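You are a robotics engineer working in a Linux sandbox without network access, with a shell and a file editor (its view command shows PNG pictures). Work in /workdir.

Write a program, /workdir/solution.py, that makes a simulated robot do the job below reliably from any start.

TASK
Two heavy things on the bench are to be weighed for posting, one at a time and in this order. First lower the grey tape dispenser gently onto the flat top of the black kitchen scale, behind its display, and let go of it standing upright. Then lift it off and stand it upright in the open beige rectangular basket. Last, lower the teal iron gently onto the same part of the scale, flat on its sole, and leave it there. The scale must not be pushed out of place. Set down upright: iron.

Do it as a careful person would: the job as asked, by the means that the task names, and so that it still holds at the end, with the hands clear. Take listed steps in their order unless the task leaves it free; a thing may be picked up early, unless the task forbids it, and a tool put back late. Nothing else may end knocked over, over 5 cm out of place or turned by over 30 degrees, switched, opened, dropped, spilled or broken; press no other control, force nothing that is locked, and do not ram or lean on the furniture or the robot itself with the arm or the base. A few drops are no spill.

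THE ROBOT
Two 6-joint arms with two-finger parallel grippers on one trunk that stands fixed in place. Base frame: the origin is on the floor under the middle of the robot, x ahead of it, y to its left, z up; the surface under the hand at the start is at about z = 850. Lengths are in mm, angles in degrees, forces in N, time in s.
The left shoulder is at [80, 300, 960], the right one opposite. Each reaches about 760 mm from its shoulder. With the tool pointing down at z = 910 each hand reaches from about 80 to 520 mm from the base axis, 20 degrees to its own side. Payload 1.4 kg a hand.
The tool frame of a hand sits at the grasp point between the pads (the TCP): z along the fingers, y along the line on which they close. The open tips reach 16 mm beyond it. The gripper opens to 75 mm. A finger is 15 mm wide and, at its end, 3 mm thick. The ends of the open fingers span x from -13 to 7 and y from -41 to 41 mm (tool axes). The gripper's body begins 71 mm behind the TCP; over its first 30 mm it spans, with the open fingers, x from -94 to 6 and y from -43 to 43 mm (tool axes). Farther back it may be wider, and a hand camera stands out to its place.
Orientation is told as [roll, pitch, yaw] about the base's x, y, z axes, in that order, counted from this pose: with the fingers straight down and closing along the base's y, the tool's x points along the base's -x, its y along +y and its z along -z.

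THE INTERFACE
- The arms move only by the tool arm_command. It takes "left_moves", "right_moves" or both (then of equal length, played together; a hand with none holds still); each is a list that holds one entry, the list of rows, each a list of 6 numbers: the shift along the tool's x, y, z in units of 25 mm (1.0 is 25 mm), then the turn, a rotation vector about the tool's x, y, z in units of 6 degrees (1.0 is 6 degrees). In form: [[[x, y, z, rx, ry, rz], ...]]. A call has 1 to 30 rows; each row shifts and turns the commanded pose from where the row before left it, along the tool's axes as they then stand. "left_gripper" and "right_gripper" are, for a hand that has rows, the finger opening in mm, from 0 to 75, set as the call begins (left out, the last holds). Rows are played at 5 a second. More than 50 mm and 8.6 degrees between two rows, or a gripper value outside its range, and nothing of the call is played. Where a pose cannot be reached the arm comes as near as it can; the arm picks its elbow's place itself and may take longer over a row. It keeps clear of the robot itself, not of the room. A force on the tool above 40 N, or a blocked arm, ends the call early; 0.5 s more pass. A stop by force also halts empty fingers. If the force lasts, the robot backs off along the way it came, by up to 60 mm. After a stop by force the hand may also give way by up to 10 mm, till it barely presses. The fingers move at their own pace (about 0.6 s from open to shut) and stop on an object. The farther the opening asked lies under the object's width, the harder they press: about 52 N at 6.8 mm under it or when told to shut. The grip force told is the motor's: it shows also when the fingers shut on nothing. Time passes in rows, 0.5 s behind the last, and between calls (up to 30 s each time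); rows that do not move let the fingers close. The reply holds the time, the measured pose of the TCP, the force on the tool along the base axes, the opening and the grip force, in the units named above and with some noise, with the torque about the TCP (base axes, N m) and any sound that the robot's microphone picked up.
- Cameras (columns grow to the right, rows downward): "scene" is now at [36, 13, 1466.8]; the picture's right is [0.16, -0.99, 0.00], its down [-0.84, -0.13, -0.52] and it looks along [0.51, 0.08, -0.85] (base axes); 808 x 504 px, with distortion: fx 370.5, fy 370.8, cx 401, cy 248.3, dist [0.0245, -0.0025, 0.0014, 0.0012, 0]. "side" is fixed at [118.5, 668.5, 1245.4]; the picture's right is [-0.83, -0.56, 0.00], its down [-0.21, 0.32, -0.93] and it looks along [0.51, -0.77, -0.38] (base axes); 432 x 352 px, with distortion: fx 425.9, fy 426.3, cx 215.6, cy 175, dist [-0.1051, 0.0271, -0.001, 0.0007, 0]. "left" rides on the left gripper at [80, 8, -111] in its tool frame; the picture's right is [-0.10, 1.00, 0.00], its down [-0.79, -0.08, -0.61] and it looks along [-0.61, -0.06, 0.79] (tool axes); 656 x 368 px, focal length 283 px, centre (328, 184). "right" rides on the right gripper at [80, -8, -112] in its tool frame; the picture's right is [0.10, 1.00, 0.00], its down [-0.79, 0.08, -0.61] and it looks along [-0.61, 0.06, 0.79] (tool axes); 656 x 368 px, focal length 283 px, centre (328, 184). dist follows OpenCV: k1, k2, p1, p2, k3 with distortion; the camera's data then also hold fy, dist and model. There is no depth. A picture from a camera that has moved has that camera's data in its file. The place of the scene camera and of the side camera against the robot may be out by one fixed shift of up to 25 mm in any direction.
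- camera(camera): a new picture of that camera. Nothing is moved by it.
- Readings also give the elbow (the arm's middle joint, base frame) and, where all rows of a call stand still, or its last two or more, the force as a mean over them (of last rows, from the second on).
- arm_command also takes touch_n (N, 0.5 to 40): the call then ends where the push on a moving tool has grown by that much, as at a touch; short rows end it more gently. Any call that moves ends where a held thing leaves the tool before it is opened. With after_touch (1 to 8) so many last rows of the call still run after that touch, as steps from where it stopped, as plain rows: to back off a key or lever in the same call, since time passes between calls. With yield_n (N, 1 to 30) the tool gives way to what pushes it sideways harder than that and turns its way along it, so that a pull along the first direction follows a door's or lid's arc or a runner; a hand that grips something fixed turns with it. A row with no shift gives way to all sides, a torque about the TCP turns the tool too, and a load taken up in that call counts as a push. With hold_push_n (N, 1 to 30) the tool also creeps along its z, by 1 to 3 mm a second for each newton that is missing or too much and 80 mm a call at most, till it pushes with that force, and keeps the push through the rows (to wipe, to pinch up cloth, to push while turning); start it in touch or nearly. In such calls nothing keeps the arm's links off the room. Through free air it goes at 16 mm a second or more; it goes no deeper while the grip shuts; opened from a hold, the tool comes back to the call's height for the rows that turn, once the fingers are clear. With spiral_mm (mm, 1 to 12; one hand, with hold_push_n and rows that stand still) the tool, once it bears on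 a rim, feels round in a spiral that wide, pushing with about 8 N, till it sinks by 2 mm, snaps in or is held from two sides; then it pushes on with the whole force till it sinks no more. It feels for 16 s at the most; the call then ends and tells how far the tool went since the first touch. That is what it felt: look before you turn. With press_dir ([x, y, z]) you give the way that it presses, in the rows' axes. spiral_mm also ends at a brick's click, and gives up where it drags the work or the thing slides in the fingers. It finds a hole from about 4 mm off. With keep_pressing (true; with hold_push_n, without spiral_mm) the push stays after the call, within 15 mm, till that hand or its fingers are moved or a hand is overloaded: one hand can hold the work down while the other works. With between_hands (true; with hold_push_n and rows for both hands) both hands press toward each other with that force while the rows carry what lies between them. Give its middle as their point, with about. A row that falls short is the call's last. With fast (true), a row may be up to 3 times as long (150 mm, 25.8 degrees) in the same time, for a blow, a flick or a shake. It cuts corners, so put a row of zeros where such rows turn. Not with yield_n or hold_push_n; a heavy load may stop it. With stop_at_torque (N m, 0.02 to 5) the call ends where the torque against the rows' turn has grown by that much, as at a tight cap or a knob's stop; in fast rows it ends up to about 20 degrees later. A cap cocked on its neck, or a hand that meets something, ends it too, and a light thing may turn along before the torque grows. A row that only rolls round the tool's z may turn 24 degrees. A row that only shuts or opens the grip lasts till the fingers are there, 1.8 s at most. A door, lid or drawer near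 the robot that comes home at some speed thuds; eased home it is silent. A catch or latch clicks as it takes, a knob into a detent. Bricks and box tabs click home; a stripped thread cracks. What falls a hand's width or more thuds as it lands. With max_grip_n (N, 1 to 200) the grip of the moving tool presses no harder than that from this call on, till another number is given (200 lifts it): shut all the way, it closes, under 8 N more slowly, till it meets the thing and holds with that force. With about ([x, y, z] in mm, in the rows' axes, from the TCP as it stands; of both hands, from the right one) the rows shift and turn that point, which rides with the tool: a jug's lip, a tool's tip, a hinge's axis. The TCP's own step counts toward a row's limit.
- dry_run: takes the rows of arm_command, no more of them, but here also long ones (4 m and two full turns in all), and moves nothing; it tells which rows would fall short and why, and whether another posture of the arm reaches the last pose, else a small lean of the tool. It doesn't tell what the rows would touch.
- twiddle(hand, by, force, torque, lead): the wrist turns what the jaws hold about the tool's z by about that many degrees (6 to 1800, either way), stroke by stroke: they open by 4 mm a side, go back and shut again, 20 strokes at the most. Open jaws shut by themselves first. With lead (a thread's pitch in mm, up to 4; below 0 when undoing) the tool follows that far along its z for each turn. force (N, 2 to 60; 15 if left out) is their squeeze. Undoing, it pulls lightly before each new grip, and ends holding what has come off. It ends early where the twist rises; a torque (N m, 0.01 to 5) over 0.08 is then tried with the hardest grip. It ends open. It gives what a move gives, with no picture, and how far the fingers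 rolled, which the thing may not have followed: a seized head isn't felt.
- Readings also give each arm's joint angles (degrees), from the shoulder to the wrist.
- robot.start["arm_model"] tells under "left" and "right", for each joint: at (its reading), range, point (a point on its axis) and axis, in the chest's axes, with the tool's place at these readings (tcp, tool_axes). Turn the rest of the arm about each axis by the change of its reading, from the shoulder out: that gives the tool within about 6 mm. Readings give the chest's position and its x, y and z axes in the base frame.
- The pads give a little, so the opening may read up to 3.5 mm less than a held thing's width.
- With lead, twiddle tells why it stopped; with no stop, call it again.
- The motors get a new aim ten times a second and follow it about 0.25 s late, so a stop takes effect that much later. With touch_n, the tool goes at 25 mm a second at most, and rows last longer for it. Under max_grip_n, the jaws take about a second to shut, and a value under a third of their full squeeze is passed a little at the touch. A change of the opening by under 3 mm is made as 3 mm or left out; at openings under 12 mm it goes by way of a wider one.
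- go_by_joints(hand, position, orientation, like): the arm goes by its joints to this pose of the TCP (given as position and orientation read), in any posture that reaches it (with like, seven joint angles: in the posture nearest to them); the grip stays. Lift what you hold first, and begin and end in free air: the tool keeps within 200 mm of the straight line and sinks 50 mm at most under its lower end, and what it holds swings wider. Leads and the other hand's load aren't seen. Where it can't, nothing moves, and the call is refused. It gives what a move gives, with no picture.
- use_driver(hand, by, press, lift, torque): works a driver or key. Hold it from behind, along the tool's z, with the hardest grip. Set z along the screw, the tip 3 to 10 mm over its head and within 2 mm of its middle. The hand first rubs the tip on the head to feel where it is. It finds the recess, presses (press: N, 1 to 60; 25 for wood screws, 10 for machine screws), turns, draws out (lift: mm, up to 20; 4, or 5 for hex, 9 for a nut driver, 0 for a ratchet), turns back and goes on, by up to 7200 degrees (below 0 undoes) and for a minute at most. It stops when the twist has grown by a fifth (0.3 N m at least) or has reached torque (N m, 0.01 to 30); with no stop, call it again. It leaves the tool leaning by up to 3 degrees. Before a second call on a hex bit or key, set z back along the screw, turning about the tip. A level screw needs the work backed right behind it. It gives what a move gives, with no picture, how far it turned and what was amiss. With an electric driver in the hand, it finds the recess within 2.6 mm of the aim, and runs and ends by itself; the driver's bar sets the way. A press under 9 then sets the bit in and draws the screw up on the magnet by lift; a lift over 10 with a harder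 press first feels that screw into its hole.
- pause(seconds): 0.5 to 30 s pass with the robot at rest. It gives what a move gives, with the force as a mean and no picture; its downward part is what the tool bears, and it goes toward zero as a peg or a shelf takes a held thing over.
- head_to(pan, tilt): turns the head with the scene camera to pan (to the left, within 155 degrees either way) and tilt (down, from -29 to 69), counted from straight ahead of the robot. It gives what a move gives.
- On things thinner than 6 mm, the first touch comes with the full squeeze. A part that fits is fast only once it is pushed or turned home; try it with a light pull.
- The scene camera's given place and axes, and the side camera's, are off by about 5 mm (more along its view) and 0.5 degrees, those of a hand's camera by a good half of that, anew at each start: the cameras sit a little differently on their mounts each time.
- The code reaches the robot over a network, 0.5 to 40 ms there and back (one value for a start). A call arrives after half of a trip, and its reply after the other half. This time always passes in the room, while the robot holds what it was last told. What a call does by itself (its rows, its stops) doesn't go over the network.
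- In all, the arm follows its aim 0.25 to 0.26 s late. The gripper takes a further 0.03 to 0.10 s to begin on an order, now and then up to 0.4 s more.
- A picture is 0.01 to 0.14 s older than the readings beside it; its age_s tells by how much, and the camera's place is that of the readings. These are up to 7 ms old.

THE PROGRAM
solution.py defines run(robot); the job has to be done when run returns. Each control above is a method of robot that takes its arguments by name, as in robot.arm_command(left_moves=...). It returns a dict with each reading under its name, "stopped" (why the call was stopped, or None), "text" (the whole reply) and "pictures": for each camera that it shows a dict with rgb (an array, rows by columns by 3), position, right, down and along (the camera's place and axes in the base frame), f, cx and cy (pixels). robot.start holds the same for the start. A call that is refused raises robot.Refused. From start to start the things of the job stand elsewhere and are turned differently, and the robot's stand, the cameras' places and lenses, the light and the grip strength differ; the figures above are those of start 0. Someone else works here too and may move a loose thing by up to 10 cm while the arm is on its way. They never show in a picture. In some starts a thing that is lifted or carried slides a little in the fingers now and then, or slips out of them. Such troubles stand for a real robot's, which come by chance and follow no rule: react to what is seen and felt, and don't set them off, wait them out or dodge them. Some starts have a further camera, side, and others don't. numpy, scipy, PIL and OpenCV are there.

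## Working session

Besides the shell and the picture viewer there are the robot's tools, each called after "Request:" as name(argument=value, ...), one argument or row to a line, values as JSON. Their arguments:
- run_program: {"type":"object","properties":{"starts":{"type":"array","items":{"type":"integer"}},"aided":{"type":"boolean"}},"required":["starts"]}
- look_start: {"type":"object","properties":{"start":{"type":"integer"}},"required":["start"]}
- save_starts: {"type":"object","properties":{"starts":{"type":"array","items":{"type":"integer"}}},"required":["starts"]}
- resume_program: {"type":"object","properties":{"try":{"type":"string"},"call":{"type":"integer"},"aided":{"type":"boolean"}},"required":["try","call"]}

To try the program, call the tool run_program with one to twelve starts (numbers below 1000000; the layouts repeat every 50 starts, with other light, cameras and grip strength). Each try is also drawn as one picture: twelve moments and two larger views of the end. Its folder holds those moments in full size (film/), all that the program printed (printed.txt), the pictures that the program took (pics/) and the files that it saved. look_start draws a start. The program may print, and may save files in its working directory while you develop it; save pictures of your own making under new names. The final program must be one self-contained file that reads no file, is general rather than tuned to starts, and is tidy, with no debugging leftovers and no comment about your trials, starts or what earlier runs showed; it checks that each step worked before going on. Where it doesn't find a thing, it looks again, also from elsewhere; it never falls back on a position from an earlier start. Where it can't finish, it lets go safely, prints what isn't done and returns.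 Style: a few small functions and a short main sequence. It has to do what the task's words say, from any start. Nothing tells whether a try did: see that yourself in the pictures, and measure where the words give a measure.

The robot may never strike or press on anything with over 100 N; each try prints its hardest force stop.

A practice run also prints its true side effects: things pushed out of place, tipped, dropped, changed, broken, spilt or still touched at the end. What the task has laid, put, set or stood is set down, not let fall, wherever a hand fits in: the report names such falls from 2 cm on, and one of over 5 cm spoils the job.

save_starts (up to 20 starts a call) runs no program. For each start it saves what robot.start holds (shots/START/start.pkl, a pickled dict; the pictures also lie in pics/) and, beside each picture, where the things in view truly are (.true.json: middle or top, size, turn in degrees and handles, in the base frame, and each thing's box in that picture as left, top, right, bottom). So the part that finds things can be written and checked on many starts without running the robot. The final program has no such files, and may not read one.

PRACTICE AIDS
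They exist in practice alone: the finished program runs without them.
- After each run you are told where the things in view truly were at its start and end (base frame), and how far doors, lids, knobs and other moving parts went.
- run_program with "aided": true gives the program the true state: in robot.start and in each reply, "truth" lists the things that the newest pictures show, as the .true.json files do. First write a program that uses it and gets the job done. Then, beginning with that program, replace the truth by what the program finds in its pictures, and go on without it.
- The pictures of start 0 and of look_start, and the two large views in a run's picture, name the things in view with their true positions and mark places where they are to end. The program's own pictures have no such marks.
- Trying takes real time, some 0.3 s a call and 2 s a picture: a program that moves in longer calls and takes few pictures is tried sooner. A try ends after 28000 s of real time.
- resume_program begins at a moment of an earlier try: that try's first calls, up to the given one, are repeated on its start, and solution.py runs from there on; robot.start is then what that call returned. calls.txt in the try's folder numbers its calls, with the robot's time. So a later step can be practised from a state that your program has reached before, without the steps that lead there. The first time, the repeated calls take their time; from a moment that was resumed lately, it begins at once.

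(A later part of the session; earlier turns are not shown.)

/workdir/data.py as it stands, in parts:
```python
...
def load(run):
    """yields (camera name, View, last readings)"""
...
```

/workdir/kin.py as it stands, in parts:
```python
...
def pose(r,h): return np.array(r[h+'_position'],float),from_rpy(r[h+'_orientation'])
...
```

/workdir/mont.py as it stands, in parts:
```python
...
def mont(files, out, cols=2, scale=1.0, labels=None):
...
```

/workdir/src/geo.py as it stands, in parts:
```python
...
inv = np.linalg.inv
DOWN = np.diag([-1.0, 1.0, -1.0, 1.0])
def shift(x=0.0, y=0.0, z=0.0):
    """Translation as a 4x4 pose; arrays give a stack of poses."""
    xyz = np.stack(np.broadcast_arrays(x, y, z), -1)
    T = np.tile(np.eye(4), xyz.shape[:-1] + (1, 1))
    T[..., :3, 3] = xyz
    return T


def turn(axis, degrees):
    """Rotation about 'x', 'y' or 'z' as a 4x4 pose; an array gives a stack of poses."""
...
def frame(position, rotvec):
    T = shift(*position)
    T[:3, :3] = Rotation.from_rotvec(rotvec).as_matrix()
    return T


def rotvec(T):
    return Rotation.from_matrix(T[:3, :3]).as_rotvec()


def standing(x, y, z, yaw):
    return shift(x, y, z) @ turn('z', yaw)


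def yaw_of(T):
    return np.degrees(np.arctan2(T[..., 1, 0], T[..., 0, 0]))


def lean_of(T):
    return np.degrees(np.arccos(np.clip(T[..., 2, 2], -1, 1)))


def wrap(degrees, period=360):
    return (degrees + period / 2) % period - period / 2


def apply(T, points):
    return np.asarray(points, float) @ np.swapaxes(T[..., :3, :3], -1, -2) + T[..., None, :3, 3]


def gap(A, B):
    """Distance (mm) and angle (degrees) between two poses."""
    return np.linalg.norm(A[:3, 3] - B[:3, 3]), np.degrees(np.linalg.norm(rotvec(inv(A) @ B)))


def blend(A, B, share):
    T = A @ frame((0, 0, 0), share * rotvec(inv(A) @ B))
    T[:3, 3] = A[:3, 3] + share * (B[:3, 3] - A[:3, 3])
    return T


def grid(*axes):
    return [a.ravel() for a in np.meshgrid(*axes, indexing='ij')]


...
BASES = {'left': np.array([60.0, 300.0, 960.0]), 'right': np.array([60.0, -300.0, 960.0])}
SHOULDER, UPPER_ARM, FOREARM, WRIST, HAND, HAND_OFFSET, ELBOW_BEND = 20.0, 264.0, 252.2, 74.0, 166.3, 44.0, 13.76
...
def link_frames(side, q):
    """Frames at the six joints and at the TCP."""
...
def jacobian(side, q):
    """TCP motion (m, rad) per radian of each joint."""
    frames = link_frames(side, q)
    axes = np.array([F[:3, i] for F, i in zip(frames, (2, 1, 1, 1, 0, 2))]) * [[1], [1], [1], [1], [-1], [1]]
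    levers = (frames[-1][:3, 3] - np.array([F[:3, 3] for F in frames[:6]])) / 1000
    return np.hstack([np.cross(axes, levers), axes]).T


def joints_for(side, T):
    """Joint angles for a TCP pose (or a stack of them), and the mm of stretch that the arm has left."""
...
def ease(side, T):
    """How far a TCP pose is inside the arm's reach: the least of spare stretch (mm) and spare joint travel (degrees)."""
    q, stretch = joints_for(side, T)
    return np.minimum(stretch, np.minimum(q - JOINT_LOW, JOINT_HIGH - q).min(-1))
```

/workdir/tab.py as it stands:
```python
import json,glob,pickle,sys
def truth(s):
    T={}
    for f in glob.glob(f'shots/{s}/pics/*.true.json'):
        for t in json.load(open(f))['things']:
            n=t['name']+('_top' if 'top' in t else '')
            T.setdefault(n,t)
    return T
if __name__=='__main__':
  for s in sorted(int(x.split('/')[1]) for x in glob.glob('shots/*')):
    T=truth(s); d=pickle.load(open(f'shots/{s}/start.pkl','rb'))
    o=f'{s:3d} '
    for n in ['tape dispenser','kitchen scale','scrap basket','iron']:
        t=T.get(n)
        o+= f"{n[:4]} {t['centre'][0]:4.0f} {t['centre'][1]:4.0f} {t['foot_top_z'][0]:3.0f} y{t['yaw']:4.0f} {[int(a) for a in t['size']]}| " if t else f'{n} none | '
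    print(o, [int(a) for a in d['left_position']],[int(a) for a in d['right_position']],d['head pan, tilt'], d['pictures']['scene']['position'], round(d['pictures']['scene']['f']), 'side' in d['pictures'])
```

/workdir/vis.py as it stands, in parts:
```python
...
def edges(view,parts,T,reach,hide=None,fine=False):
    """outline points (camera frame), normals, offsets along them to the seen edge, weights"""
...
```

```bash
cd /workdir && cat > src/shapes.py <<'EOF'
from geo import *
# ---------------------------------------------------------------- shapes of the things


class Part:
    """A convex piece of one colour."""

    def __init__(self, colour, points):
        points = np.array(points, float)
        hull = ConvexHull(points)
        self.colour = colour
        self.points = points[hull.vertices]
        self.planes = np.unique(hull.equations.round(5), axis=0)


def box(xs, ys, zs):
    return [(x, y, z) for x in xs for y in ys for z in zs]


def slab(profile, ys):
    return [(x, y, z) for x, z in profile for y in ys]


def disc(x, z, radius, corners):
    a = np.arange(corners) * 2 * np.pi / corners
    return list(zip(x + radius * np.cos(a), z + radius * np.sin(a)))


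def rounded(half_x, half_y, radius, zs):
    return [(sx * (half_x - radius + radius * np.cos(a)), sy * (half_y - radius + radius * np.sin(a)), z)
            for sx in (1, -1) for sy in (1, -1) for a in np.linspace(0, np.pi / 2, 5) for z in zs]


def ball(centre, radius):
    k = np.arange(60) + 0.5
    z = 1 - k / 30
    ring = np.sqrt(1 - z * z)
    return list(np.array(centre) + radius * np.c_[ring * np.cos(k * 2.4), ring * np.sin(k * 2.4), z])


def dispenser_parts():
    """Origin under its middle, x toward the end with the roll."""
    cheek = ([(-74, 1), (-74, 52), (-63, 52), (-49, 33), (-49, 1)], [(-74, 1), (-74, 31), (28, 31), (28, 1)],
             [(-14, 1), (-14, 31), (28, 47), (44, 47), (74, 25), (74, 1)])
    grey = [slab(piece, ys) for piece in cheek for ys in ((20, 28.4), (-28.4, -20))]
    grey += [box((-74, 74), (-28, 28), (1, 14)), box((-74, -58), (-20, 20), (1, 55)), box((66, 74), (-28, 28), (1, 20))]
    tape = [slab(disc(28, 38, 34, 20), (-9.8, 9.8)), slab([(-68, 56), (-68, 55.5), (23, 71.5), (23, 71)], (-9.8, 9.8))]
    return ([Part('grey', p) for p in grey] + [Part('tape', p) for p in tape]
            + [Part('black', slab(disc(28, 38, 16.3, 12), (-23.3, 23.3)))])


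IQ = dict(hr=15.5, hz=129, f0=-76, f1=-60, r0=122, r1=113, r2=82, r1z=108, f2=-44, f1z=118, z0=7, xn=-140, xh=139,
  w0=2, w1=19, w2=34, w3=47, w4=54, w5=57, w6=57, u0=3, u1=9, u2=21, u3=33, u4=38, u5=40, u6=44, t0=32, t1=50, t2=62, t3=67, t4=68, t5=68, t6=62, xnt=-129, xht=136, bx=-44, by=8, bz=146)
def iron_parts(q=None):
    q = dict(IQ, **(q or {})); g = type('G', (), q)
    xs = [g.xn, -110, -70, -20, 40, 90, g.xh]; xt = [g.xnt, -105, -67, -20, 40, 90, g.xht]; pts = []
    for i in range(7):
        for s in (1, -1): pts += [(xs[i], s*q['w%d' % i], g.z0), (xt[i], s*q['u%d' % i], q['t%d' % i])]
    line = [(g.f0, 0, 50), (g.f1, 0, g.f1z), (g.f2, 0, g.hz), (g.r2, 0, g.hz), (g.r1, 0, g.r1z), (g.r0, 0, 50)]
    return [Part('teal', pts)] + [Part('white', ball(a, g.hr) + ball(b, g.hr)) for a, b in zip(line, line[1:])]


def finger_parts(opening):
    """Both fingers and the rail that they run on, in tool axes."""
    h = opening / 2
    finger = [(7, h, 16), (-11, h, 12), (7, h + 3, 16), (-11, h + 3, 12), (7, h, -71), (-50, h, -71), (-50, h + 23, -71),
              (7, h + 23, -71), (7, h + 23, -60)]
    return [Part('finger', np.array(finger) * [1, s, 1]) for s in (1, -1)] + [Part('finger', box((-94, 8), (-45, 45), (-101, -69)))]


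DISPENSER, IRON = dispenser_parts(), iron_parts()
SCALE = [Part('plate', rounded(110, 85, 18.8, (15.5, 18))), Part('display', box((-98.4, -73.6), (-31.4, 31.4), (17, 18.8)))]
BASKET = [Part('beige', rounded(100, 85, 10, (0, 70)))]
EOF
cat > src/see.py <<'EOF'
from shapes import *
# ---------------------------------------------------------------- seeing

# log(red/green), log(green/blue) and log brightness against those of the bench top; then their spreads
COLOURS = {'wood': (0, 0, 0, .04, .09, .45), 'shade': (.05, .1, -.8, .07, .2, .4),
           'beige': (-.09, -.13, -.05, .035, .075, .4), 'tape': (-.2, -.11, .1, .045, .09, .4),
           'grey': (-.28, -.52, -.2, .06, .09, .33), 'black': (-.24, -.48, -1.35, .11, .22, .33),
           'white': (-.27, -.5, .5, .06, .08, .25), 'teal': (-.65, -.5, 0, .14, .08, .4),
           'yellow': (-.12, .95, 0, .08, .35, .4), 'pink': (.35, -.8, .3, .15, .15, .4)}


def colour_chances(rgb, close_up):
    """For each colour of a part, a map of the chance that a pixel shows it."""
    log = np.log(cv2.GaussianBlur(rgb.astype(np.float32), (0, 0), 0.7) + 6)
    hue = np.dstack([log[..., 0] - log[..., 1], log[..., 1] - log[..., 2], log.mean(2)])
    wood = (np.abs(hue[..., 0] - .33) < .17) & (np.abs(hue[..., 1] - .65) < .33) & (hue[..., 2] > 3.9)
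    hue -= np.median(hue[wood], 0) if wood.mean() > .03 else np.float32([.28, .5, 4.7])
    like = {name: (1 + (((hue - np.float32(c[:3])) / np.float32(c[3:])) ** 2).sum(2) / 6) ** -4.5 / float(np.prod(c[3:])) ** .5
            for name, c in COLOURS.items()}
    total = sum(like.values())
    p = {name: value / total for name, value in like.items()}
    return dict(p, display=p['white'] + p['grey'] + p['teal'], grey=p['grey'] + p['white'], beige=p['beige'] + p['tape'],
                plate=p['black'] + close_up * p['grey'])


class View:
    """An undistorted picture with its camera's pose; `hidden` marks pixels that tell nothing."""

    def __init__(self, picture):
        self.focal = np.array([picture['f'], picture.get('fy', picture['f'])], float)
        self.centre = np.array([picture['cx'], picture['cy']], float)
        self.rgb = np.ascontiguousarray(picture['rgb'])
        if 'dist' in picture:
            matrix = np.vstack([np.c_[np.diag(self.focal), self.centre], [0, 0, 1]])
            self.rgb = cv2.undistort(self.rgb, matrix, np.array(picture['dist'], float))
        axes = np.array([picture['right'], picture['down'], picture['along']]).T
        self.pose = frame(picture['position'], Rotation.from_matrix(axes).as_rotvec())
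        self.chance = colour_chances(self.rgb, 'dist' not in picture)
        self.hidden = np.zeros(self.rgb.shape[:2], np.uint8)

    def pixels(self, camera_points):
        return camera_points[..., :2] / np.maximum(camera_points[..., 2:], 1) * self.focal + self.centre

    def project(self, points):
        return self.pixels(apply(inv(self.pose), points))

    def rays(self, pixels):
        return np.c_[(pixels - self.centre) / self.focal, np.ones(len(pixels))]

    def on_level(self, pixels, z):
        rays = self.rays(pixels) @ self.pose[:3, :3].T
        return self.pose[:3, 3] + rays * (z - self.pose[2, 3]) / np.minimum(rays[:, 2:], -1e-3)

    def hide(self, parts, T, margin):
        for part in parts:
            points = apply(inv(self.pose) @ T, part.points)
            if points[:, 2].max() > 8:
                hull = cv2.convexHull(self.pixels(points).clip(-9999, 9999).astype(np.int32))
                cv2.fillConvexPoly(self.hidden, hull, 1)
                cv2.polylines(self.hidden, [hull], True, 1, 2 * margin)


def sample(image, pixels, outside=0):
    u, v = (pixels[..., i].astype(np.float32) for i in (0, 1))
    return cv2.remap(image, u, v, cv2.INTER_LINEAR, borderValue=outside)


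def first_hits(view, parts, T, pixels):
    """Index of the part that each pixel shows, -1 for none."""
    camera = inv(T) @ view.pose
    rays = view.rays(pixels) @ camera[:3, :3].T
    depth, index = np.full(len(rays), np.inf), np.full(len(rays), -1)
    for i, part in enumerate(parts):
        slope = rays @ part.planes[:, :3].T
        t = -(part.planes @ camera[:, 3]) / np.where(slope == 0, 1e-9, slope)
        enter, leave = np.where(slope < 0, t, 0).max(1), np.where(slope >= 0, t, np.inf).min(1)
        hit = (enter < leave) & (enter > 0) & (enter < depth)
        depth[hit], index[hit] = enter[hit], i
    return index


def outline(view, parts, T):
    """Points (camera frame) where a colour of the thing ends, their normals in the picture, and that colour."""
    points, normals, owner = [np.zeros((0, 3))], [np.zeros((0, 2))], [np.zeros(0, int)]
    for i, part in enumerate(parts):
        corners = apply(inv(view.pose) @ T, part.points)
        if corners[:, 2].min() < 8:
            continue
        a = corners[cv2.convexHull(view.pixels(corners).astype(np.float32), returnPoints=False)[:, 0]]
        b = np.roll(a, -1, 0)
        side = view.pixels(b) - view.pixels(a)
        length = np.linalg.norm(side, axis=1) + 1e-9
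        ends = np.r_[0, np.cumsum(length)]
        along = np.arange(1.2, ends[-1], 2.5)
        k = np.searchsorted(ends, along) - 1
        t = ((along - ends[k]) / length[k])[:, None]
        t = t * a[k, 2:] / (t * a[k, 2:] + (1 - t) * b[k, 2:])
        points.append(a[k] * (1 - t) + b[k] * t)
        normals.append((side / length[:, None])[k, ::-1] * [1, -1])
        owner.append(np.full(len(k), i))
    points, normals, owner = map(np.concatenate, (points, normals, owner))
    pixels = view.pixels(points)
    keep = ((pixels > 3) & (pixels < np.array(view.hidden.shape[::-1]) - 4)).all(1)
    keep[keep] = view.hidden[tuple(pixels[keep, ::-1].round().astype(int).T)] == 0
    points, normals, owner, pixels = points[keep], normals[keep], owner[keep], pixels[keep]
    colours = np.array([part.colour for part in parts] + [''])
    keep = first_hits(view, parts, T, pixels - .5 * normals) == owner
    keep &= colours[first_hits(view, parts, T, pixels + .8 * normals)] != colours[owner]
    return points[keep], normals[keep], colours[owner[keep]]


def seek_edges(view, points, normals, colours, reach):
    """For each outline point the offset (pixels) to the place where its colour is seen to end, and a weight."""
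    steps = np.arange(-2.5 * reach - 3, 2.5 * reach + 3.01, .5)
    pixels = view.pixels(points)[:, None] + steps[:, None] * normals[:, None]
    profile = np.zeros(pixels.shape[:2], np.float32)
    for colour in set(colours):
        profile[colours == colour] = sample(view.chance[colour], pixels[colours == colour])
    taps = np.arange(-4, 5) if reach < 3 else np.arange(-6, 7)
    kernel = -np.sign(taps) * (1 - np.abs(taps) / (taps[-1] + 1.5))
    drop = ndimage.correlate1d(profile, kernel / kernel.clip(0).sum(), axis=1, mode='nearest').clip(0)
    like = drop ** 4
    if reach < 2:
        contrast = np.linalg.norm(np.gradient(sample(view.rgb.astype(np.float32), pixels), axis=1), axis=2)
        like = (drop * drop.max(1, keepdims=True)) ** 2 * (contrast / (contrast.max(1, keepdims=True) + 2)) ** 4
    like = like * (sample(view.hidden, pixels, 1) == 0) * np.exp(-.5 * (steps / reach) ** 2)
    peak = like * (np.abs(steps - steps[like.argmax(1), None]) < 2.1)
    return (peak * steps).sum(1) / (peak.sum(1) + 1e-9), like.max(1) / (like.max(1) + .03)


def fit(view, parts, T, spread, reaches, pivot=None):
    """Move the pose T till the outline lies on the seen edges. `spread` is the doubt in x, y, z (mm) and about them (degrees)."""
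    pivot = T[:3, 3] if pivot is None else pivot
    spread = np.r_[spread[:3], np.radians(spread[3:])]
    change, found, matched = np.zeros(6), T, 0.0
    for reach in reaches:
        points, normals, colours = outline(view, parts, found)
        if len(points) < 10:
            return found, 0.0
        offsets, weights = seek_edges(view, points, normals, colours, reach)
        scaled = normals * view.focal / points[:, 2:]
        push = np.c_[scaled, -(scaled * points[:, :2]).sum(1) / points[:, 2]] @ view.pose[:3, :3].T
        J = np.c_[push, np.cross(apply(view.pose, points) - pivot - change[:3], push)]
        step = np.zeros(6)
        for _ in range(6):
            w = weights / (1 + ((offsets - J @ step) / (.6 * reach)) ** 2) / (3 * max(1, reach / 2)) ** 2
            step = np.linalg.solve(J.T @ (J * w[:, None]) + np.diag(spread ** -2), J.T @ (w * offsets) - change / spread ** 2)
        change = change + step
        found = frame(pivot + change[:3], change[3:]) @ shift(*-pivot) @ T
        matched = float(np.mean(weights * (np.abs(offsets - J @ step) < 1.5)))
    return found, matched


def slide(view, parts, T, radius):
    """Slide the thing over its level by up to `radius` mm to where its colours fit best.

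    Returns that pose, the pixels that speak for it less those against it, and this sum as a share of its area."""
    corners = apply(T, np.concatenate([part.points for part in parts]))
    middle = corners.mean(0)
    depth = apply(inv(view.pose), [middle])[0, 2]
    size = np.array(view.hidden.shape[::-1])
    low, high = (f(view.project(corners), 0).clip(-size // 4, size + size // 4) for f in (np.min, np.max))
    if depth < 30 or (high - low).min() < 4:
        return T, 0.0, 0.0
    stride = max(1.0, np.sqrt((high - low).prod()) / 36)
    extra = int(min(radius * view.focal[0] / depth, size[1]) / stride)
    cells = np.mgrid[-extra:(high - low)[1] // stride + 1 + extra, -extra:(high - low)[0] // stride + 1 + extra]
    pixels = low + stride * np.dstack(cells[::-1])
    inner = pixels[extra:pixels.shape[0] - extra, extra:pixels.shape[1] - extra]
    colours = np.array([part.colour for part in parts] + [''])
    shown = colours[first_hits(view, parts, T, inner.reshape(-1, 2))].reshape(inner.shape[:2])
    chance = {colour: sample(view.chance[colour], pixels) for colour in set(colours[:-1])}
    own, clear = np.minimum(sum(chance.values()), 1), sample(view.hidden, pixels, 1) == 0
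    votes = sum(cv2.matchTemplate((p + 1.2 * own - 1) * clear, np.float32(shown == colour), cv2.TM_CCORR)
                for colour, p in chance.items())
    offset = (np.array(np.unravel_index(votes.argmax(), votes.shape))[::-1] - extra) * stride
    moved = view.on_level(view.project([middle]) + offset, middle[2])[0] - middle
    return shift(*moved) @ T, float(votes.max()) * stride ** 2, float(votes.max()) / max(1, (shown != '').sum())


def likely_places(view, parts, bench, count=4):
    """Places on the bench where the thing's main colour gathers."""
    x, y = grid(np.arange(280, 900, 10.0), np.arange(-620, 480, 10.0))
    height = np.mean([part.points[:, 2].mean() for part in parts[:1]])
    pixels = view.project(np.c_[x, y, np.full(len(x), bench + height)])[None]
    amount = (sample(view.chance[parts[0].colour], pixels) * (sample(view.hidden, pixels, 1) == 0)).reshape(len(set(x)), -1)
    amount = ndimage.gaussian_filter(amount, 3.5, mode='constant')
    peaks = np.flatnonzero(amount == ndimage.maximum_filter(amount, 9))
    return [(x[k], y[k]) for k in peaks[np.argsort(-amount.ravel()[peaks])][:count]]


def best_of(view, parts, guesses, radius, keep=3):
    ranked = sorted((slide(view, parts, T, radius) for T in guesses), key=lambda found: -found[1])
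    return [slide(view, parts, T, radius / 3)[0] for T, _, _ in ranked[:keep]]


def search(view, parts, bench):
    guesses = [standing(x, y, bench, yaw) for x, y in likely_places(view, parts, bench) for yaw in range(0, 360, 15)]
    fits = [fit(view, parts, T, (10, 10, .1, .1, .1, 15), (4, 3, 2, 1.5, 1.5)) for T in best_of(view, parts, guesses, 50)]
    return max(((*slide(view, parts, T, 0), matched) for T, matched in fits), key=lambda found: found[1])
EOF
cat > src/dev.py <<'EOF'
import sys,pickle,glob,json
from see import *
np.set_printoptions(precision=1,suppress=True,linewidth=220)
NAMES={'tape dispenser':DISPENSER,'kitchen scale':SCALE,'scrap basket':BASKET,'iron':IRON}
def rpose(r,h):
    T=shift(*r[h+'_position']); T[:3,:3]=Rotation.from_euler('xyz',r[h+'_orientation'],degrees=True).as_matrix(); return T@DOWN
def tpose(t): return standing(t['centre'][0],t['centre'][1],t['foot_top_z'][0],t['yaw']+(90 if t['name']=='kitchen scale' else 0))
def views(run,cam=None,first=False):
    log=pickle.load(open(run+'/log.pkl','rb')); out=[]; last=None; T={}
    for k,r in enumerate(log):
        if 't' in r: last=r
        T=dict(T,**{t['name']:t for t in r.get('truth',[]) if 'centre' in t})
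        for c,p in r.get('pictures',{}).items():
            if (k==0 and not first) or (cam and c not in cam): continue
            v=View(p); v.name=c; v.read=last; v.truth=T; v.run=run; v.k=k
            if c in('left','right'): v.tool=rpose(last,c); v.hide(finger_parts(last[c+'_width']),v.tool,8)
            out.append(v)
    return out
def draw(v,parts,T,img=None,s=1,col=(255,0,0)):
    img=cv2.resize(v.rgb,None,fx=s,fy=s,interpolation=cv2.INTER_CUBIC) if img is None else img
    for p in v.pixels(outline(v,parts,T)[0]):
        u,w=((p+.5)*s-.5).round().astype(int); img[w:w+1+(s>1),u:u+1+(s>1)]=col
    return img
def save(ims,out,cols=2,scale=1.0,labels=None):
    sys.path.insert(0,'/workdir'); from mont import mont
    mont([np.ascontiguousarray(i[...,::-1]) for i in ims],out,cols,scale,labels)
EOF
cat > t1.py <<'EOF'
import sys,time; sys.path.insert(0,'src')
from dev import *
for run in sorted(glob.glob(sys.argv[1])):
    v=views(run,['scene'])[0]; o=run[5:]+' '
    for n,parts in NAMES.items():
        t0=time.time(); T,votes,share,m=search(v,parts,850); t=tpose(v.truth[n])
        o+=f"| {n[:4]} {T[0,3]-t[0,3]:4.0f}{T[1,3]-t[1,3]:4.0f} {wrap(yaw_of(T)-yaw_of(t),180 if 'bask' in n else 360):5.1f} s{share:.2f} m{m:.2f} {time.time()-t0:.1f}s"
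    print(o)
EOF
python3 t1.py 'runs/005*'
```

```text
005_start1 | tape -115  28  68.9 s0.62 m0.20 0.5s| kitc   15   1  -0.0 s1.07 m0.71 0.2s| scra   18   4   0.5 s0.85 m0.47 0.1s| iron   -7   7  -0.7 s0.64 m0.27 0.7s
005_start12 | tape  345-758 107.0 s0.88 m0.00 0.5s| kitc   -3  12  -0.0 s1.01 m0.70 0.2s| scra    3  13   0.4 s0.99 m0.50 0.1s| iron   -2  13  -1.8 s0.86 m0.48 0.7sTraceback (most recent call last):
  File "/workdir/t1.py", line 6, in <module>
    t0=time.time(); T,votes,share,m=search(v,parts,850); t=tpose(v.truth[n])
                                                                 ~~~~~~~^^^
KeyError: 'scrap basket'
```

```bash
cd /workdir && python3 - <<'EOF'
import sys; sys.path.insert(0,'src')
from dev import *
from tab import truth
for s in (2,16,1): print(s,[(k,[int(a) for a in t.get('centre',t.get('top'))]) for k,t in truth(s).items() if 'drawer' not in k])
ims=[]
for run in ['runs/005_start1','runs/005_start12','runs/005_start2','runs/005_start7']:
    v=views(run,['scene'])[0]; img=None
    print(list(v.truth))
    for n,parts in NAMES.items():
        T,*_=search(v,parts,850); img=draw(v,parts,T,img)
    ims.append(img[:330])
save(ims,'tmp/a.png',2,1)
EOF
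```

```text
2 [('tape dispenser', [388, 248, 886]), ('kitchen scale pan_top', [478, 0, 868]), ('scrap basket_top', [717, 173, 856]), ('iron', [640, -273, 926]), ('felt square', [442, 438, 851]), ('kitchen scale tare button', [374, -55, 869]), ('iron heat dial', [649, -285, 929]), ('drum carder crank', [546, 720, 996]), ('kitchen scale', [460, 0, 859]), ('drum carder drum', [650, 720, 960]), ('wool feed board', [470, 920, 862]), ('linen square', [715, 436, 851]), ('foil board', [170, -650, 852])]
16 [('tape dispenser', [437, 134, 886]), ('kitchen scale pan_top', [528, -100, 868]), ('scrap basket_top', [810, 94, 856]), ('iron', [634, -438, 926]), ('felt square', [492, 338, 851]), ('kitchen scale tare button', [424, -155, 869]), ('kitchen scale', [510, -100, 859]), ('iron heat dial', [646, -429, 929]), ('linen square', [765, 336, 851]), ('drum carder crank', [596, 620, 996]), ('drum carder drum', [700, 620, 960])]
1 [('tape dispenser', [400, 183, 886]), ('kitchen scale pan_top', [528, -50, 868]), ('scrap basket_top', [794, 89, 856]), ('iron', [475, -314, 926]), ('felt square', [492, 388, 851]), ('iron heat dial', [462, -307, 929]), ('kitchen scale tare button', [424, -105, 869]), ('foil board', [220, -700, 852]), ('kitchen scale', [510, -50, 859]), ('linen square', [765, 386, 851]), ('drum carder crank', [596, 670, 996]), ('scrap basket', [794, 89, 885])]
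['tape dispenser', 'iron', 'felt square', 'iron heat dial', 'kitchen scale tare button', 'foil board', 'kitchen scale', 'linen square', 'tailors chalk drawer', 'drum carder crank', 'scrap basket', 'embossing mill bed']
['tape dispenser', 'iron', 'felt square', 'kitchen scale tare button', 'kitchen scale', 'tailors chalk drawer', 'linen square', 'drum carder crank', 'drum carder drum', 'scrap basket', 'big beads drawer', 'foil board', 'wool feed board', 'iron heat dial']
['tape dispenser', 'iron', 'felt square', 'kitchen scale tare button', 'iron heat dial', 'drum carder crank', 'kitchen scale', 'drum carder drum', 'wool feed board', 'linen square', 'foil board', 'tailors chalk drawer', 'embossing mill bed', 'embossing mill pattern roll']
['tape dispenser', 'iron', 'iron heat dial', 'felt square', 'kitchen scale tare button', 'kitchen scale', 'linen square', 'tailors chalk drawer', 'scrap basket', 'drum carder crank', 'foil board', 'embossing mill crank', 'embossing mill bed', 'embossing mill pattern roll']
```

View /workdir/tmp/a.png

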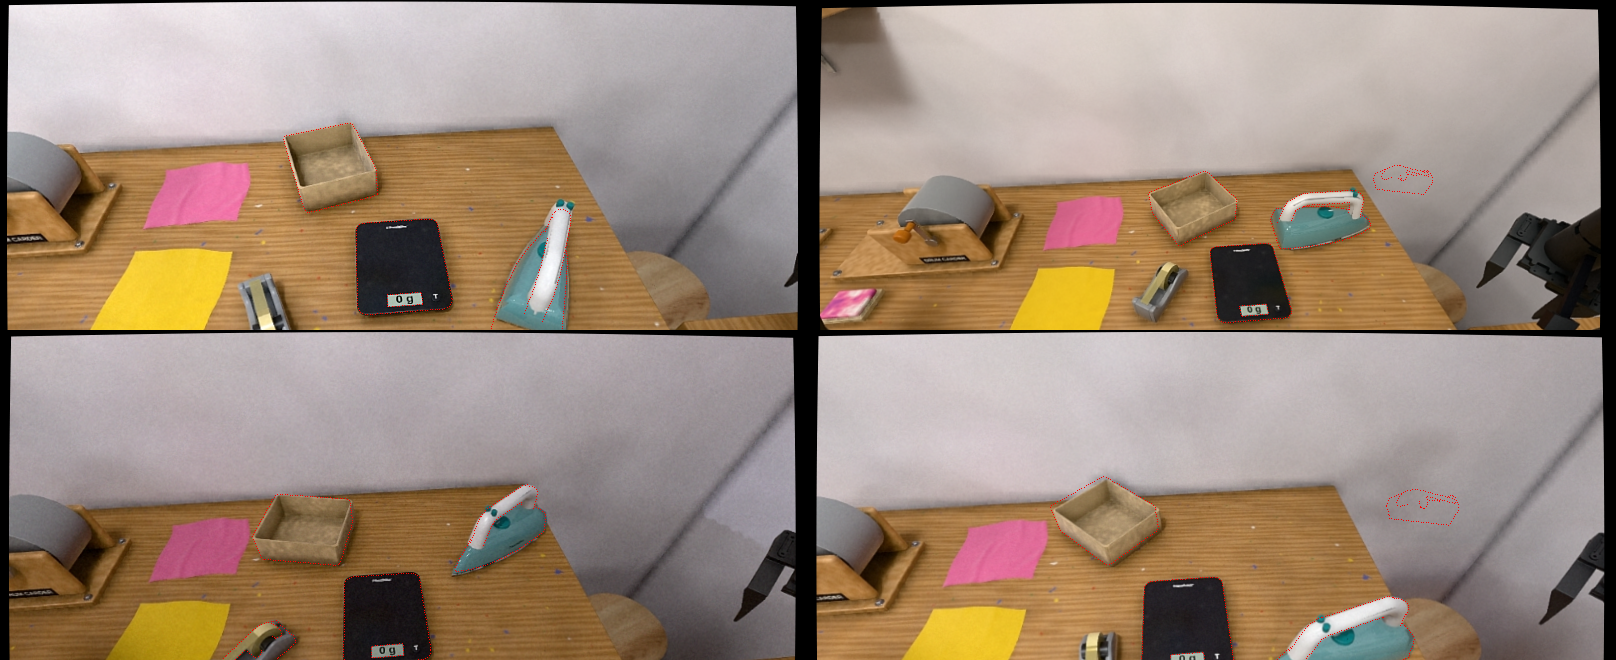

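```bash
cd /workdir && python3 - <<'EOF'
s=open('src/see.py').read()
s=s.replace("""    low, high = (f(view.project(corners), 0).clip(-size // 4, size + size // 4) for f in (np.min, np.max))
    if depth < 30 or (high - low).min() < 4:
        return T, 0.0, 0.0
    stride = max(1.0, np.sqrt((high - low).prod()) / 36)
""","""    low, high = (f(view.project(corners), 0).clip(-size // 4, size + size // 4) for f in (np.min, np.max))
    if depth < 30 or (high - low).min() < 4:
        return T, 0.0, 0.0
    stride = max(1.0, np.sqrt((high - low).prod()) / 36)
    low, high = low - 4 * stride, high + 4 * stride
""")
s=s.replace("""                for colour, p in chance.items())
""","""                for colour, p in chance.items())
    around = ndimage.binary_dilation(shown != '', iterations=4) & (shown == '')
    votes -= cv2.matchTemplate(1.5 * own * clear, np.float32(around), cv2.TM_CCORR)
""")
s=s.replace("""    amount = ndimage.gaussian_filter(amount, 3.5, mode='constant')
""","""    amount = ndimage.gaussian_filter(amount, 3.5) - ndimage.gaussian_filter(amount, 9)
""")
open('src/see.py','w').write(s)
s=open('src/dev.py').read()
s=s.replace("        for c,p in r.get('pictures'","        for t in r.get('truth',[]):\n            if t['name']=='scrap basket' and 'top' in t and t['name'] not in T: T[t['name']]=dict(t,centre=t['top'],foot_top_z=[850],yaw=t.get('yaw',0))\n        for c,p in r.get('pictures'")
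open('src/dev.py','w').write(s)
EOF
python3 t1.py 'runs/005*'
```

```text
005_start1 | tape -115 -36  68.8 s0.34 m0.21 0.7s| kitc   15   1  -0.0 s1.05 m0.71 0.3s| scra   19   4   0.8 s0.81 m0.45 0.2s| iron   -7   7  -0.7 s0.53 m0.27 1.0s
005_start12 | tape  107-671 -147.8 s0.31 m0.18 0.7s| kitc   -3  12  -0.0 s1.01 m0.70 0.2s| scra    3  13   0.1 s0.95 m0.51 0.2s| iron   -3  14  -2.1 s0.83 m0.49 1.0s
005_start2 | tape    6  -2   0.7 s0.77 m0.50 0.7s| kitc    8 -10   0.1 s1.09 m0.64 0.3s| scra   19  -0   0.5 s0.71 m0.34 0.2s| iron   24 -23   0.1 s0.80 m0.54 1.0s
005_start4 | tape  551-406 -137.6 s0.31 m0.18 0.6s| kitc   -9  -3   0.3 s0.99 m0.44 0.3s| scra   12   0  -3.0 s0.46 m0.19 0.2s| iron   -3  -6  -0.8 s0.87 m0.50 1.0s
005_start6 | tape   21  14  -1.2 s0.82 m0.51 0.7s| kitc   18  11  -0.4 s1.06 m0.73 0.2s| scra   30  18   1.6 s0.72 m0.24 0.2s| iron   26   9  -0.1 s0.86 m0.50 0.9s
005_start7 | tape  551 200 -90.3 s0.29 m0.18 0.7s| kitc   -7   5   0.2 s1.00 m0.63 0.3s| scra   -6   7   0.5 s0.83 m0.55 0.2s| iron   -3  -6  -0.5 s0.96 m0.53 0.9s
```

```bash
cd /workdir && python3 - <<'EOF'
import sys; sys.path.insert(0,'src')
from dev import *
ims=[]
for run in ['runs/005_start1','runs/005_start12','runs/005_start4','runs/005_start7']:
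    v=views(run,['scene'])[0]; t=tpose(v.truth['tape dispenser'])
    print(t[:2,3],np.array(likely_places(v,DISPENSER,850)).tolist(),slide(v,DISPENSER,t,50)[1:])
    u=v.project([t[:3,3]+[0,0,30]])[0].astype(int); c=lambda a:a[u[1]-55:u[1]+55,u[0]-55:u[0]+55]
    ims+=[c(v.rgb),c(np.dstack([v.chance['grey'],v.chance['tape'],v.chance['black']])*255).astype(np.uint8)]
save(ims,'tmp/a.png',4,2.5)
EOF
```

```text
[400. 183.] [[280.0, 470.0], [280.0, 170.0], [390.0, -620.0], [280.0, -270.0]] (np.float64(2808.8083057983076), np.float64(0.8302790754932469))
[446.  57.] [[510.0, -620.0], [890.0, -160.0], [890.0, 50.0], [890.0, 380.0]] (np.float64(1145.6787251203898), np.float64(0.6671063792464522))
[373. 195.] [[890.0, -140.0], [890.0, 300.0], [890.0, 40.0], [680.0, -300.0]] (np.float64(1961.522741785393), np.float64(0.7956620987601902))
[368. 162.] [[890.0, 350.0], [890.0, 70.0], [890.0, -150.0], [280.0, 170.0]] (np.float64(2270.557002545949), np.float64(0.77326708741449))
```

View /workdir/tmp/a.png

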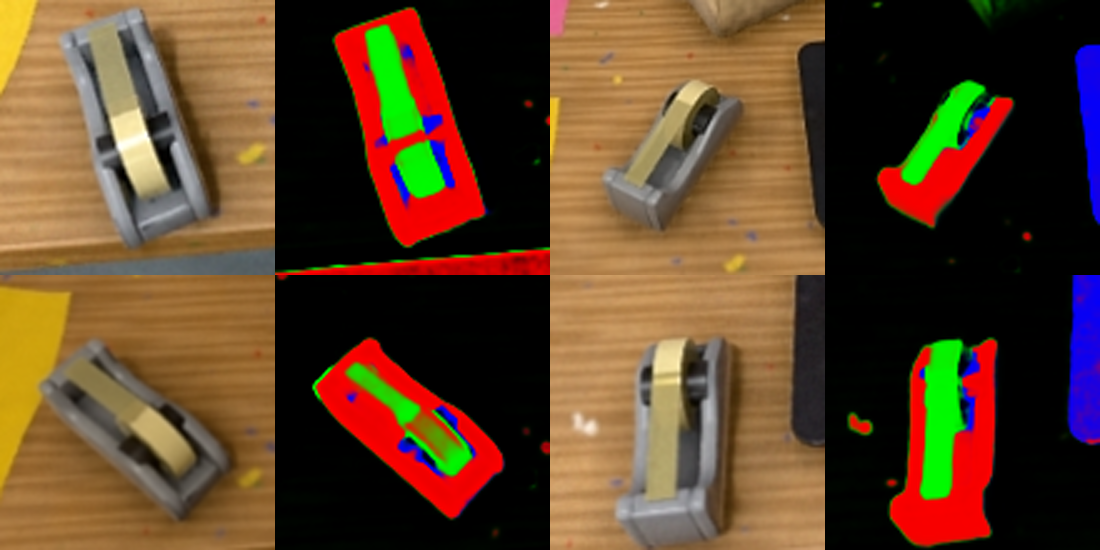

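```bash
cd /workdir && python3 - <<'EOF'
s=open('src/see.py').read()
a=s.index('def likely_places'); b=s.index('def best_of')
s=s[:a]+'''def likely_places(view, parts, bench, count=4):
    """Places over the bench where the thing's two main colours gather."""
    xs, ys = np.arange(250, 930, 6.0), np.arange(-650, 500, 6.0)
    x, y = grid(xs, ys)
    pixels = view.project(np.c_[x, y, np.full(len(x), bench + 30)]).reshape(len(xs), len(ys), 2)
    amount = 1
    for colour in list(dict.fromkeys(part.colour for part in parts))[:2]:
        chance = ndimage.grey_opening(sample(view.chance[colour], pixels) * (sample(view.hidden, pixels, 1) == 0), 2)
        amount = amount * (ndimage.gaussian_filter(chance, 5) - ndimage.gaussian_filter(chance, 16)).clip(0)
    peaks = np.flatnonzero(amount == ndimage.maximum_filter(amount, 15))
    return [(x[k], y[k]) for k in peaks[np.argsort(-amount.ravel()[peaks])][:count]]


'''+s[b:]
open('src/see.py','w').write(s)
EOF
python3 t1.py 'runs/005*'
```

```text
005_start1 | tape   15   7  -0.4 s0.90 m0.55 0.7s| kitc   15   1  -0.1 s1.05 m0.71 0.3s| scra   24   5   1.0 s0.82 m0.36 0.2s| iron   18  -5   0.5 s0.83 m0.41 1.0s
005_start12 | tape -223 235 -57.7 s0.39 m0.17 0.7s| kitc   -2  12  -0.0 s1.01 m0.70 0.3s| scra    3  13  -0.4 s0.95 m0.49 0.2s| iron   -2  13  -2.0 s0.84 m0.47 0.9s
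005_start2 | tape    6  -2   1.5 s0.77 m0.50 0.7s| kitc    8 -10   0.2 s1.09 m0.63 0.3s| scra   19  -0   0.6 s0.71 m0.34 0.2s| iron   23 -22   0.2 s0.80 m0.53 0.9s
005_start4 | tape   -8   3   0.5 s0.82 m0.42 0.7s| kitc   -9  -3   0.2 s0.99 m0.44 0.3s| scra    9  -3  -5.5 s0.45 m0.22 0.2s| iron    9  39 177.3 s0.59 m0.36 0.9s
005_start6 | tape   21  14  -1.2 s0.82 m0.51 0.7s| kitc   18  11  -0.4 s1.06 m0.74 0.3s| scra   19  14   0.5 s0.70 m0.41 0.2s| iron   27   9  -0.5 s0.87 m0.48 1.1s
005_start7 | tape   -7   7   1.1 s0.75 m0.38 0.7s| kitc   -7   5   0.1 s1.00 m0.63 0.3s| scra   -5   7   0.5 s0.83 m0.54 0.2s| iron   -3  -6  -0.4 s0.96 m0.53 1.0s
```

```bash
cd /workdir && python3 - <<'EOF'
s=open('src/see.py').read()
a=s.index('def best_of')
s=s[:a]+'''def best_fit(view, parts, guesses, radius, spread, reaches, keep=4):
    """The best of several guesses after sliding and fitting each: its pose, colour share and share of matched outline."""
    ranked = sorted((slide(view, parts, T, radius) for T in guesses), key=lambda found: -found[1])
    results = []
    for T, _ in ranked[:keep]:
        T, matched = fit(view, parts, slide(view, parts, T, radius / 3)[0], spread, reaches)
        results.append((T, slide(view, parts, T, 0)[1], matched))
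    return max(results, key=lambda found: found[1] + found[2])


def search(view, parts, bench):
    guesses = [standing(x, y, bench, yaw) for x, y in likely_places(view, parts, bench) for yaw in range(0, 360, 10)]
    return best_fit(view, parts, guesses, 50, (10, 10, .1, .1, .1, 15), (4, 3, 2, 1.5, 1.5), keep=6)
'''
s=s.replace("return T, 0.0, 0.0\n    stride","return T, 0.0\n    stride")
s=s.replace("float(votes.max()) * stride ** 2, float(votes.max()) / max(1, (shown != '').sum())","float(votes.max() / max(1, (shown != '').sum()))")
s=s.replace("Returns that pose, the pixels that speak for it less those against it, and this sum as a share of its area.","Returns that pose, and the pixels that speak for it less those against it as a share of its area.")
open('src/see.py','w').write(s)
EOF
sed -i 's/T,votes,share,m=search/T,share,m=search/' t1.py; python3 t1.py 'runs/005*'
cat > src/xarm.py <<'EOF'
from see import *
import sys,pickle
np.set_printoptions(precision=1,suppress=True,linewidth=220)
STIFF=np.array([80,80,80,10,10,10.])
def tpose(t): return standing(t['centre'][0],t['centre'][1],t['foot_top_z'][0],t['yaw']+(90 if t['name']=='kitchen scale' else 0))
class X:
    def __init__(s,robot):
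        sys.stdout=open('out.txt','w',buffering=1)
        s.robot=robot; s.log=[]; s.truth={}; s.aim={}; s.note(robot.start); s.watch='tape dispenser'
        s.aim={h:s.pose(h) for h in BASES}; s.load={h:(0,np.zeros(3)) for h in BASES}; s.trim={h:np.zeros(6) for h in BASES}; s.goal=dict(s.aim)
    def note(s,r):
        s.log.append(r)
        if 't' in r: s.r=r; r['aim']=dict(s.aim)
        s.truth.update({t['name']:t for t in r.get('truth',[]) if 'centre' in t}); return r
    def tp(s,n): return tpose(s.truth[n])
    def pose(s,h):
        T=shift(*s.r[h+'_position']); T[:3,:3]=Rotation.from_euler('xyz',s.r[h+'_orientation'],degrees=True).as_matrix(); return T@DOWN
    def say(s,h,lab):
        r=s.r; t=s.truth[s.watch]; P=s.pose(h); G=s.goal[h]
        print(f"{lab:7s}{r['t']:5.1f}",P[:3,3],'err',P[:3,3]-G[:3,3],np.degrees(rotvec(P@inv(G))),'F',r[h+'_ft_force'],'w',r[h+'_width'],r[h+'_gripper_force'],'|',[int(a) for a in t['centre']],int(t['yaw']),t['tilt'],int(t['foot_top_z'][0]),r['stopped'] or '',[(k,v) for k,v in r.items() if 'reach' in k or 'sound' in k or 'hear' in k] or '')
    def aim_for(s,h,T,share=1):
        q,_=joints_for(h,T); w,c=s.load[h]; F=np.array([0,0,w*share])
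        tau=jacobian(h,q).T@np.r_[F,np.cross(T[:3,:3]@c/1000,F)]
        q=q+np.degrees(tau/STIFF)+s.trim[h]; q[2]=max(q[2],ELBOW_BEND+6)
        return link_frames(h,q)[-1]
    def play(s,h,aims,rest=0,lab='',**kw):
        if 'grip' in kw: kw[h+'_gripper']=kw.pop('grip')
        aims=list(aims); aims+=[(aims or [s.aim[h]])[-1]]*rest
        while aims:
            rows=[]
            for A in aims[:30]:
                D=inv(s.aim[h])@A; rows.append([float(v) for v in np.r_[D[:3,3]/25,np.degrees(rotvec(D))/6]]); s.aim[h]=A
            s.note(s.robot.arm_command(**{h+'_moves':[rows]},**kw)); aims=aims[30:]
            if s.r['stopped']: break
        if lab is not None: s.say(h,lab)
    def move(s,h,*Ts,step=20,tn=4,**kw):
        aims=[s.aim[h]]
        for B in Ts:
            A=s.goal[h]; d,a=gap(A,B); n=int(max(1,d/step+.99,a/tn+.99))
            for i in range(1,n+1):
                N=s.aim_for(h,blend(A,B,i/n)); P=aims[-1]; d,a=gap(P,N); m=int(max(1,d/step/1.5+.99,a/tn/1.5+.99))
                aims+=[blend(P,N,j/m) for j in range(1,m+1)]
            s.goal[h]=B
        s.play(h,aims[1:],**kw)
    def settle(s,h,n=2,gain=.8,lab='settle'):
        for _ in range(n):
            s.trim[h]=s.trim[h]+gain*(joints_for(h,s.goal[h])[0]-joints_for(h,s.pose(h))[0]); s.move(h,s.goal[h],lab=lab)
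    def goto(s,h,T,lab='goto'):
        s.aim[h]=s.goal[h]=T; s.trim[h]=np.zeros(6)
        s.note(s.robot.go_by_joints(hand=h,position=[float(x) for x in T[:3,3]],orientation=[float(x) for x in Rotation.from_matrix((T@DOWN)[:3,:3]).as_euler('xyz',degrees=True)])); s.say(h,lab)
    def look(s,c):
        v=View(s.note(s.robot.camera(camera=c))['pictures'][c])
        if c in BASES: v.hide(finger_parts(s.r[c+'_width']),s.pose(c),8)
        return v
    def park(s):
        for h,k in (('left',1),('right',-1)):
            P=s.pose(h); s.move(h,shift(z=65)@P,shift(P[0,3],P[1,3],1060)@turn('y',-30)@DOWN,step=30,tn=6,lab=None)
            s.goto(h,standing(250,520*k,1080,50*k)@turn('y',-20)@DOWN)
        s.note(s.robot.head_to(pan=-5,tilt=50)); return s.look('scene')
    def refine(s,h,parts,T,radius=60):
        v=s.look(h); F,share,m=best_fit(v,parts,[T@turn('z',a) for a in (0,-8,8)],radius,(10,10,10,4,4,4),(14,10,8,6,4,3,2,1.5,1.5),2)
        print('   fit',round(share,2),round(m,2),F[:3,3]-T[:3,3],np.degrees(rotvec(F@inv(T)))); return F
    def inhand(s,h,parts,G):
        v=s.look(h); P=s.pose(h); F,m=fit(v,parts,P@inv(G),(8,8,8,5,5,5),(20,14,10,8,6,4,3,2,1.5,1.5),P[:3,3]); N=inv(F)@P
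        print('   held',round(m,2),N[:3,3],np.degrees(rotvec(N@inv(G))),'lean',round(lean_of(F),1)); return N
    def done(s): pickle.dump(s.log,open('log.pkl','wb'))
EOF
cat > mk.sh <<'EOF'
cat src/geo.py src/shapes.py src/see.py src/xarm.py $1 | grep -v -E '^from (geo|shapes|see|xarm) import' > solution.py
EOF
cat > x4.py <<'EOF'
def run(robot):
    x=X(robot); h='right'; x.watch='iron'
    try:
        x.park()
        A=standing(400,-330,1120,0)@turn('y',-45)@DOWN
        x.goto(h,A)
        for D in (shift(40),shift(),shift(y=40),shift(),shift(z=40),shift(),shift(z=-5),shift(z=-10),shift(z=-5),shift(),shift(z=5)): x.move(h,D@A,rest=2)
        for D in (turn('x',10),turn('y',10),turn('z',10),shift()): x.move(h,A@D,rest=2)
        I=x.tp('iron'); c=x.truth['kitchen scale']['centre']
        roll,pitch,flip=grid(np.arange(-50,51,5),np.arange(-45,46,5),[0,180])
        G=shift(10,0,129)@turn('x',roll)@turn('y',pitch)@turn('z',flip)@DOWN
        best=(-1e9,)
        for yaw in [b+d for b in (90,-90) for d in range(-20,21,5)]:
            S=standing(c[0]+18,c[1],868,yaw)
            e=np.min([ease(h,T) for T in (I@G,shift(z=45)@I@G,I@G@shift(z=-70),S@G,shift(z=27)@S@G)],0)
            sc=np.minimum(e,22)-.2*np.hypot(roll,pitch); k=sc.argmax()
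            if sc[k]>best[0]: best=(sc[k],e[k],yaw,roll[k],pitch[k],flip[k],G[k],S)
        print(best[:6]); G,S=best[6:]
        x.goto(h,I@G@shift(z=-90)); x.note(robot.pause(seconds=2)); I=x.refine(h,IRON,x.tp('iron'))
        x.move(h,I@G@shift(z=-50)); I=x.refine(h,IRON,I,20)
        x.move(h,I@G,step=10); x.settle(h); I=x.refine(h,IRON,I,20)
        x.play(h,[],rest=5,grip=0,lab='shut'); G=x.inhand(h,IRON,inv(I)@x.pose(h))
        P=x.pose(h)
        for w in (3,6,9,11,12,13):
            x.load[h]=(w,apply(inv(G),[[15,0,50]])[0]); x.move(h,x.goal[h],step=8,tn=2,rest=2,lab='w%d'%w)
        x.move(h,shift(z=40)@P,step=8,rest=2,lab='lift'); G=x.inhand(h,IRON,G); x.settle(h); x.look('scene')
        x.move(h,shift(z=25)@S@G,step=15,rest=2,lab='over'); G=x.inhand(h,IRON,G); x.settle(h); x.look('scene')
        for i in range(10): x.move(h,shift(z=-4)@x.goal[h],rest=2,lab='down')
        x.look('scene')
        x.goal[h]=x.pose(h); x.load[h]=(0,np.zeros(3)); x.trim[h]=np.zeros(6); x.move(h,x.goal[h],step=8,tn=2,rest=2,lab='relax')
        x.play(h,[],rest=5,grip=75,lab='open'); x.look(h)
        x.move(h,x.goal[h]@shift(z=-70),lab='back'); x.look(h); x.look('scene')
    finally: x.done()
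EOF
sh mk.sh x4.py
```

```text
005_start1 | tape   15   7  -0.4 s0.90 m0.56 1.2s| kitc   15   1  -0.1 s1.05 m0.71 0.5s| scra   18   3   0.4 s0.80 m0.47 0.3s| iron   18  -5   0.5 s0.83 m0.41 1.8s
005_start12 | tape   -1  13   0.1 s0.65 m0.33 1.1s| kitc   -3  12  -0.0 s1.01 m0.70 0.4s| scra    2  13   0.1 s0.94 m0.51 0.3s| iron   -3  13  -2.3 s0.83 m0.49 1.6s
005_start2 | tape    6  -2   1.5 s0.77 m0.50 1.2s| kitc    8 -10   0.2 s1.09 m0.64 0.4s| scra   18   0   0.9 s0.71 m0.36 0.3s| iron   22 -21   0.5 s0.81 m0.54 1.7s
005_start4 | tape   -8   3   0.5 s0.81 m0.42 1.2s| kitc   -9  -4   0.1 s0.99 m0.44 0.5s| scra   10  -8 -10.5 s0.44 m0.24 0.3s| iron    2  18  -0.9 s0.61 m0.39 1.7s
005_start6 | tape   21  14  -0.9 s0.82 m0.51 1.2s| kitc   18  11  -0.4 s1.06 m0.74 0.4s| scra   19  12  -0.6 s0.69 m0.41 0.3s| iron   30   9  -0.8 s0.87 m0.50 1.7s
005_start7 | tape   -7   7   1.0 s0.75 m0.38 1.2s| kitc   -7   5   0.2 s1.00 m0.63 0.5s| scra   -5   7   0.6 s0.83 m0.55 0.3s| iron   -3  -5  -0.4 s0.96 m0.53 1.7s
```

Request:
run_program(
  starts=[3],
  aided=true,
)

```text
start 3: the program ran to its end; ended at 74 s after 66 calls; force stops 0; side effects: none; picture: runs/008_start3/film.png
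truly, at the start (base frame, mm): tape dispenser middle [352.0, 125.0, 886.0], turned -96.0 degrees; kitchen scale pan top [478.0, -50.0, 868.0], turned -90.0 degrees; scrap basket top [687.0, 166.0, 856.0], turned -13.0 degrees; iron middle [462.0, -304.0, 926.0], turned -140.0 degrees; felt square middle [442.0, 388.0, 851.0], its own corners [[350.0, 498.0, 851.0], [331.0, 302.0, 851.0], [528.0, 282.0, 852.0], [548.0, 478.0, 851.0]], 100% lying open; iron heat dial middle [450.0, -314.0, 929.0], turned to 0.0 degrees (shut 0.0, open 270.0); kitchen scale tare button middle [374.0, -105.0, 869.0], slid to -0.0 (shut 0.0, open 2.0); kitchen scale middle [460.0, -50.0, 859.0], turned -90.0 degrees; scrap basket middle [687.0, 166.0, 885.0], turned -13.0 degrees; tailors chalk drawer middle [536.0, -3.0, 688.0], slid to 0.0 (shut 0.0, open 382.0); linen square middle [715.0, 386.0, 851.0], its own corners [[606.0, 483.0, 852.0], [615.0, 288.0, 851.0], [812.0, 296.0, 853.0], [803.0, 490.0, 853.0]], 100% lying open; drum carder crank middle [546.0, 670.0, 996.0], turned to 0.0 degrees (shut 0.0, open 360.0)
truly, at the end (base frame, mm): tape dispenser middle [352.0, 125.0, 886.0], turned -96.0 degrees; kitchen scale pan top [478.0, -50.0, 868.0], turned -90.0 degrees; scrap basket top [687.0, 166.0, 856.0], turned -13.0 degrees; iron middle [484.0, -33.0, 944.0], turned -111.0 degrees; iron heat dial middle [479.0, -47.0, 947.0], turned to 0.0 degrees (shut 0.0, open 270.0); kitchen scale middle [460.0, -50.0, 859.0], turned -90.0 degrees; kitchen scale tare button middle [374.0, -105.0, 869.0], slid to -0.0 (shut 0.0, open 2.0); felt square middle [442.0, 388.0, 851.0], its own corners [[350.0, 498.0, 851.0], [331.0, 302.0, 851.0], [528.0, 282.0, 852.0], [548.0,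 478.0, 851.0]], 100% lying open; drum carder crank middle [546.0, 670.0, 996.0], turned to 0.0 degrees (shut 0.0, open 360.0); scrap basket middle [687.0, 166.0, 885.0], turned -13.0 degrees; tailors chalk drawer middle [536.0, -3.0, 688.0], slid to 0.0 (shut 0.0, open 382.0); drum carder drum middle [650.0, 670.0, 960.0], turned to 0.0 degrees (shut 0.0, open 360.0)
truly, parts that move: iron heat dial turns from 0 (shut) to 270 (open) degrees: 0 at the start, 0 to 0 on the way, 0 at the end; kitchen scale tare button slides from 0 (shut) to 2 (open) mm: -0 at the start, -0 to -0 on the way, -0 at the end; tailors chalk drawer slides from 0 (shut) to 382 (open) mm: 0 at the start, 0 to 0 on the way, 0 at the end; drum carder crank turns from 0 (shut) to 360 (open) degrees: 0 at the start, 0 to 0 on the way, 0 at the end; drum carder drum turns from 0 (shut) to 360 (open) degrees: 0 at the start, 0 to 0 on the way, 0 at the end; embossing mill crank turns from 0 (shut) to 1080 (open) degrees: 0 at the start, 0 to 0 on the way, 0 at the end; embossing mill bed slides from 0 (shut) to 200 (open) mm: 0 at the start, 0 to 0 on the way, 0 at the end
```

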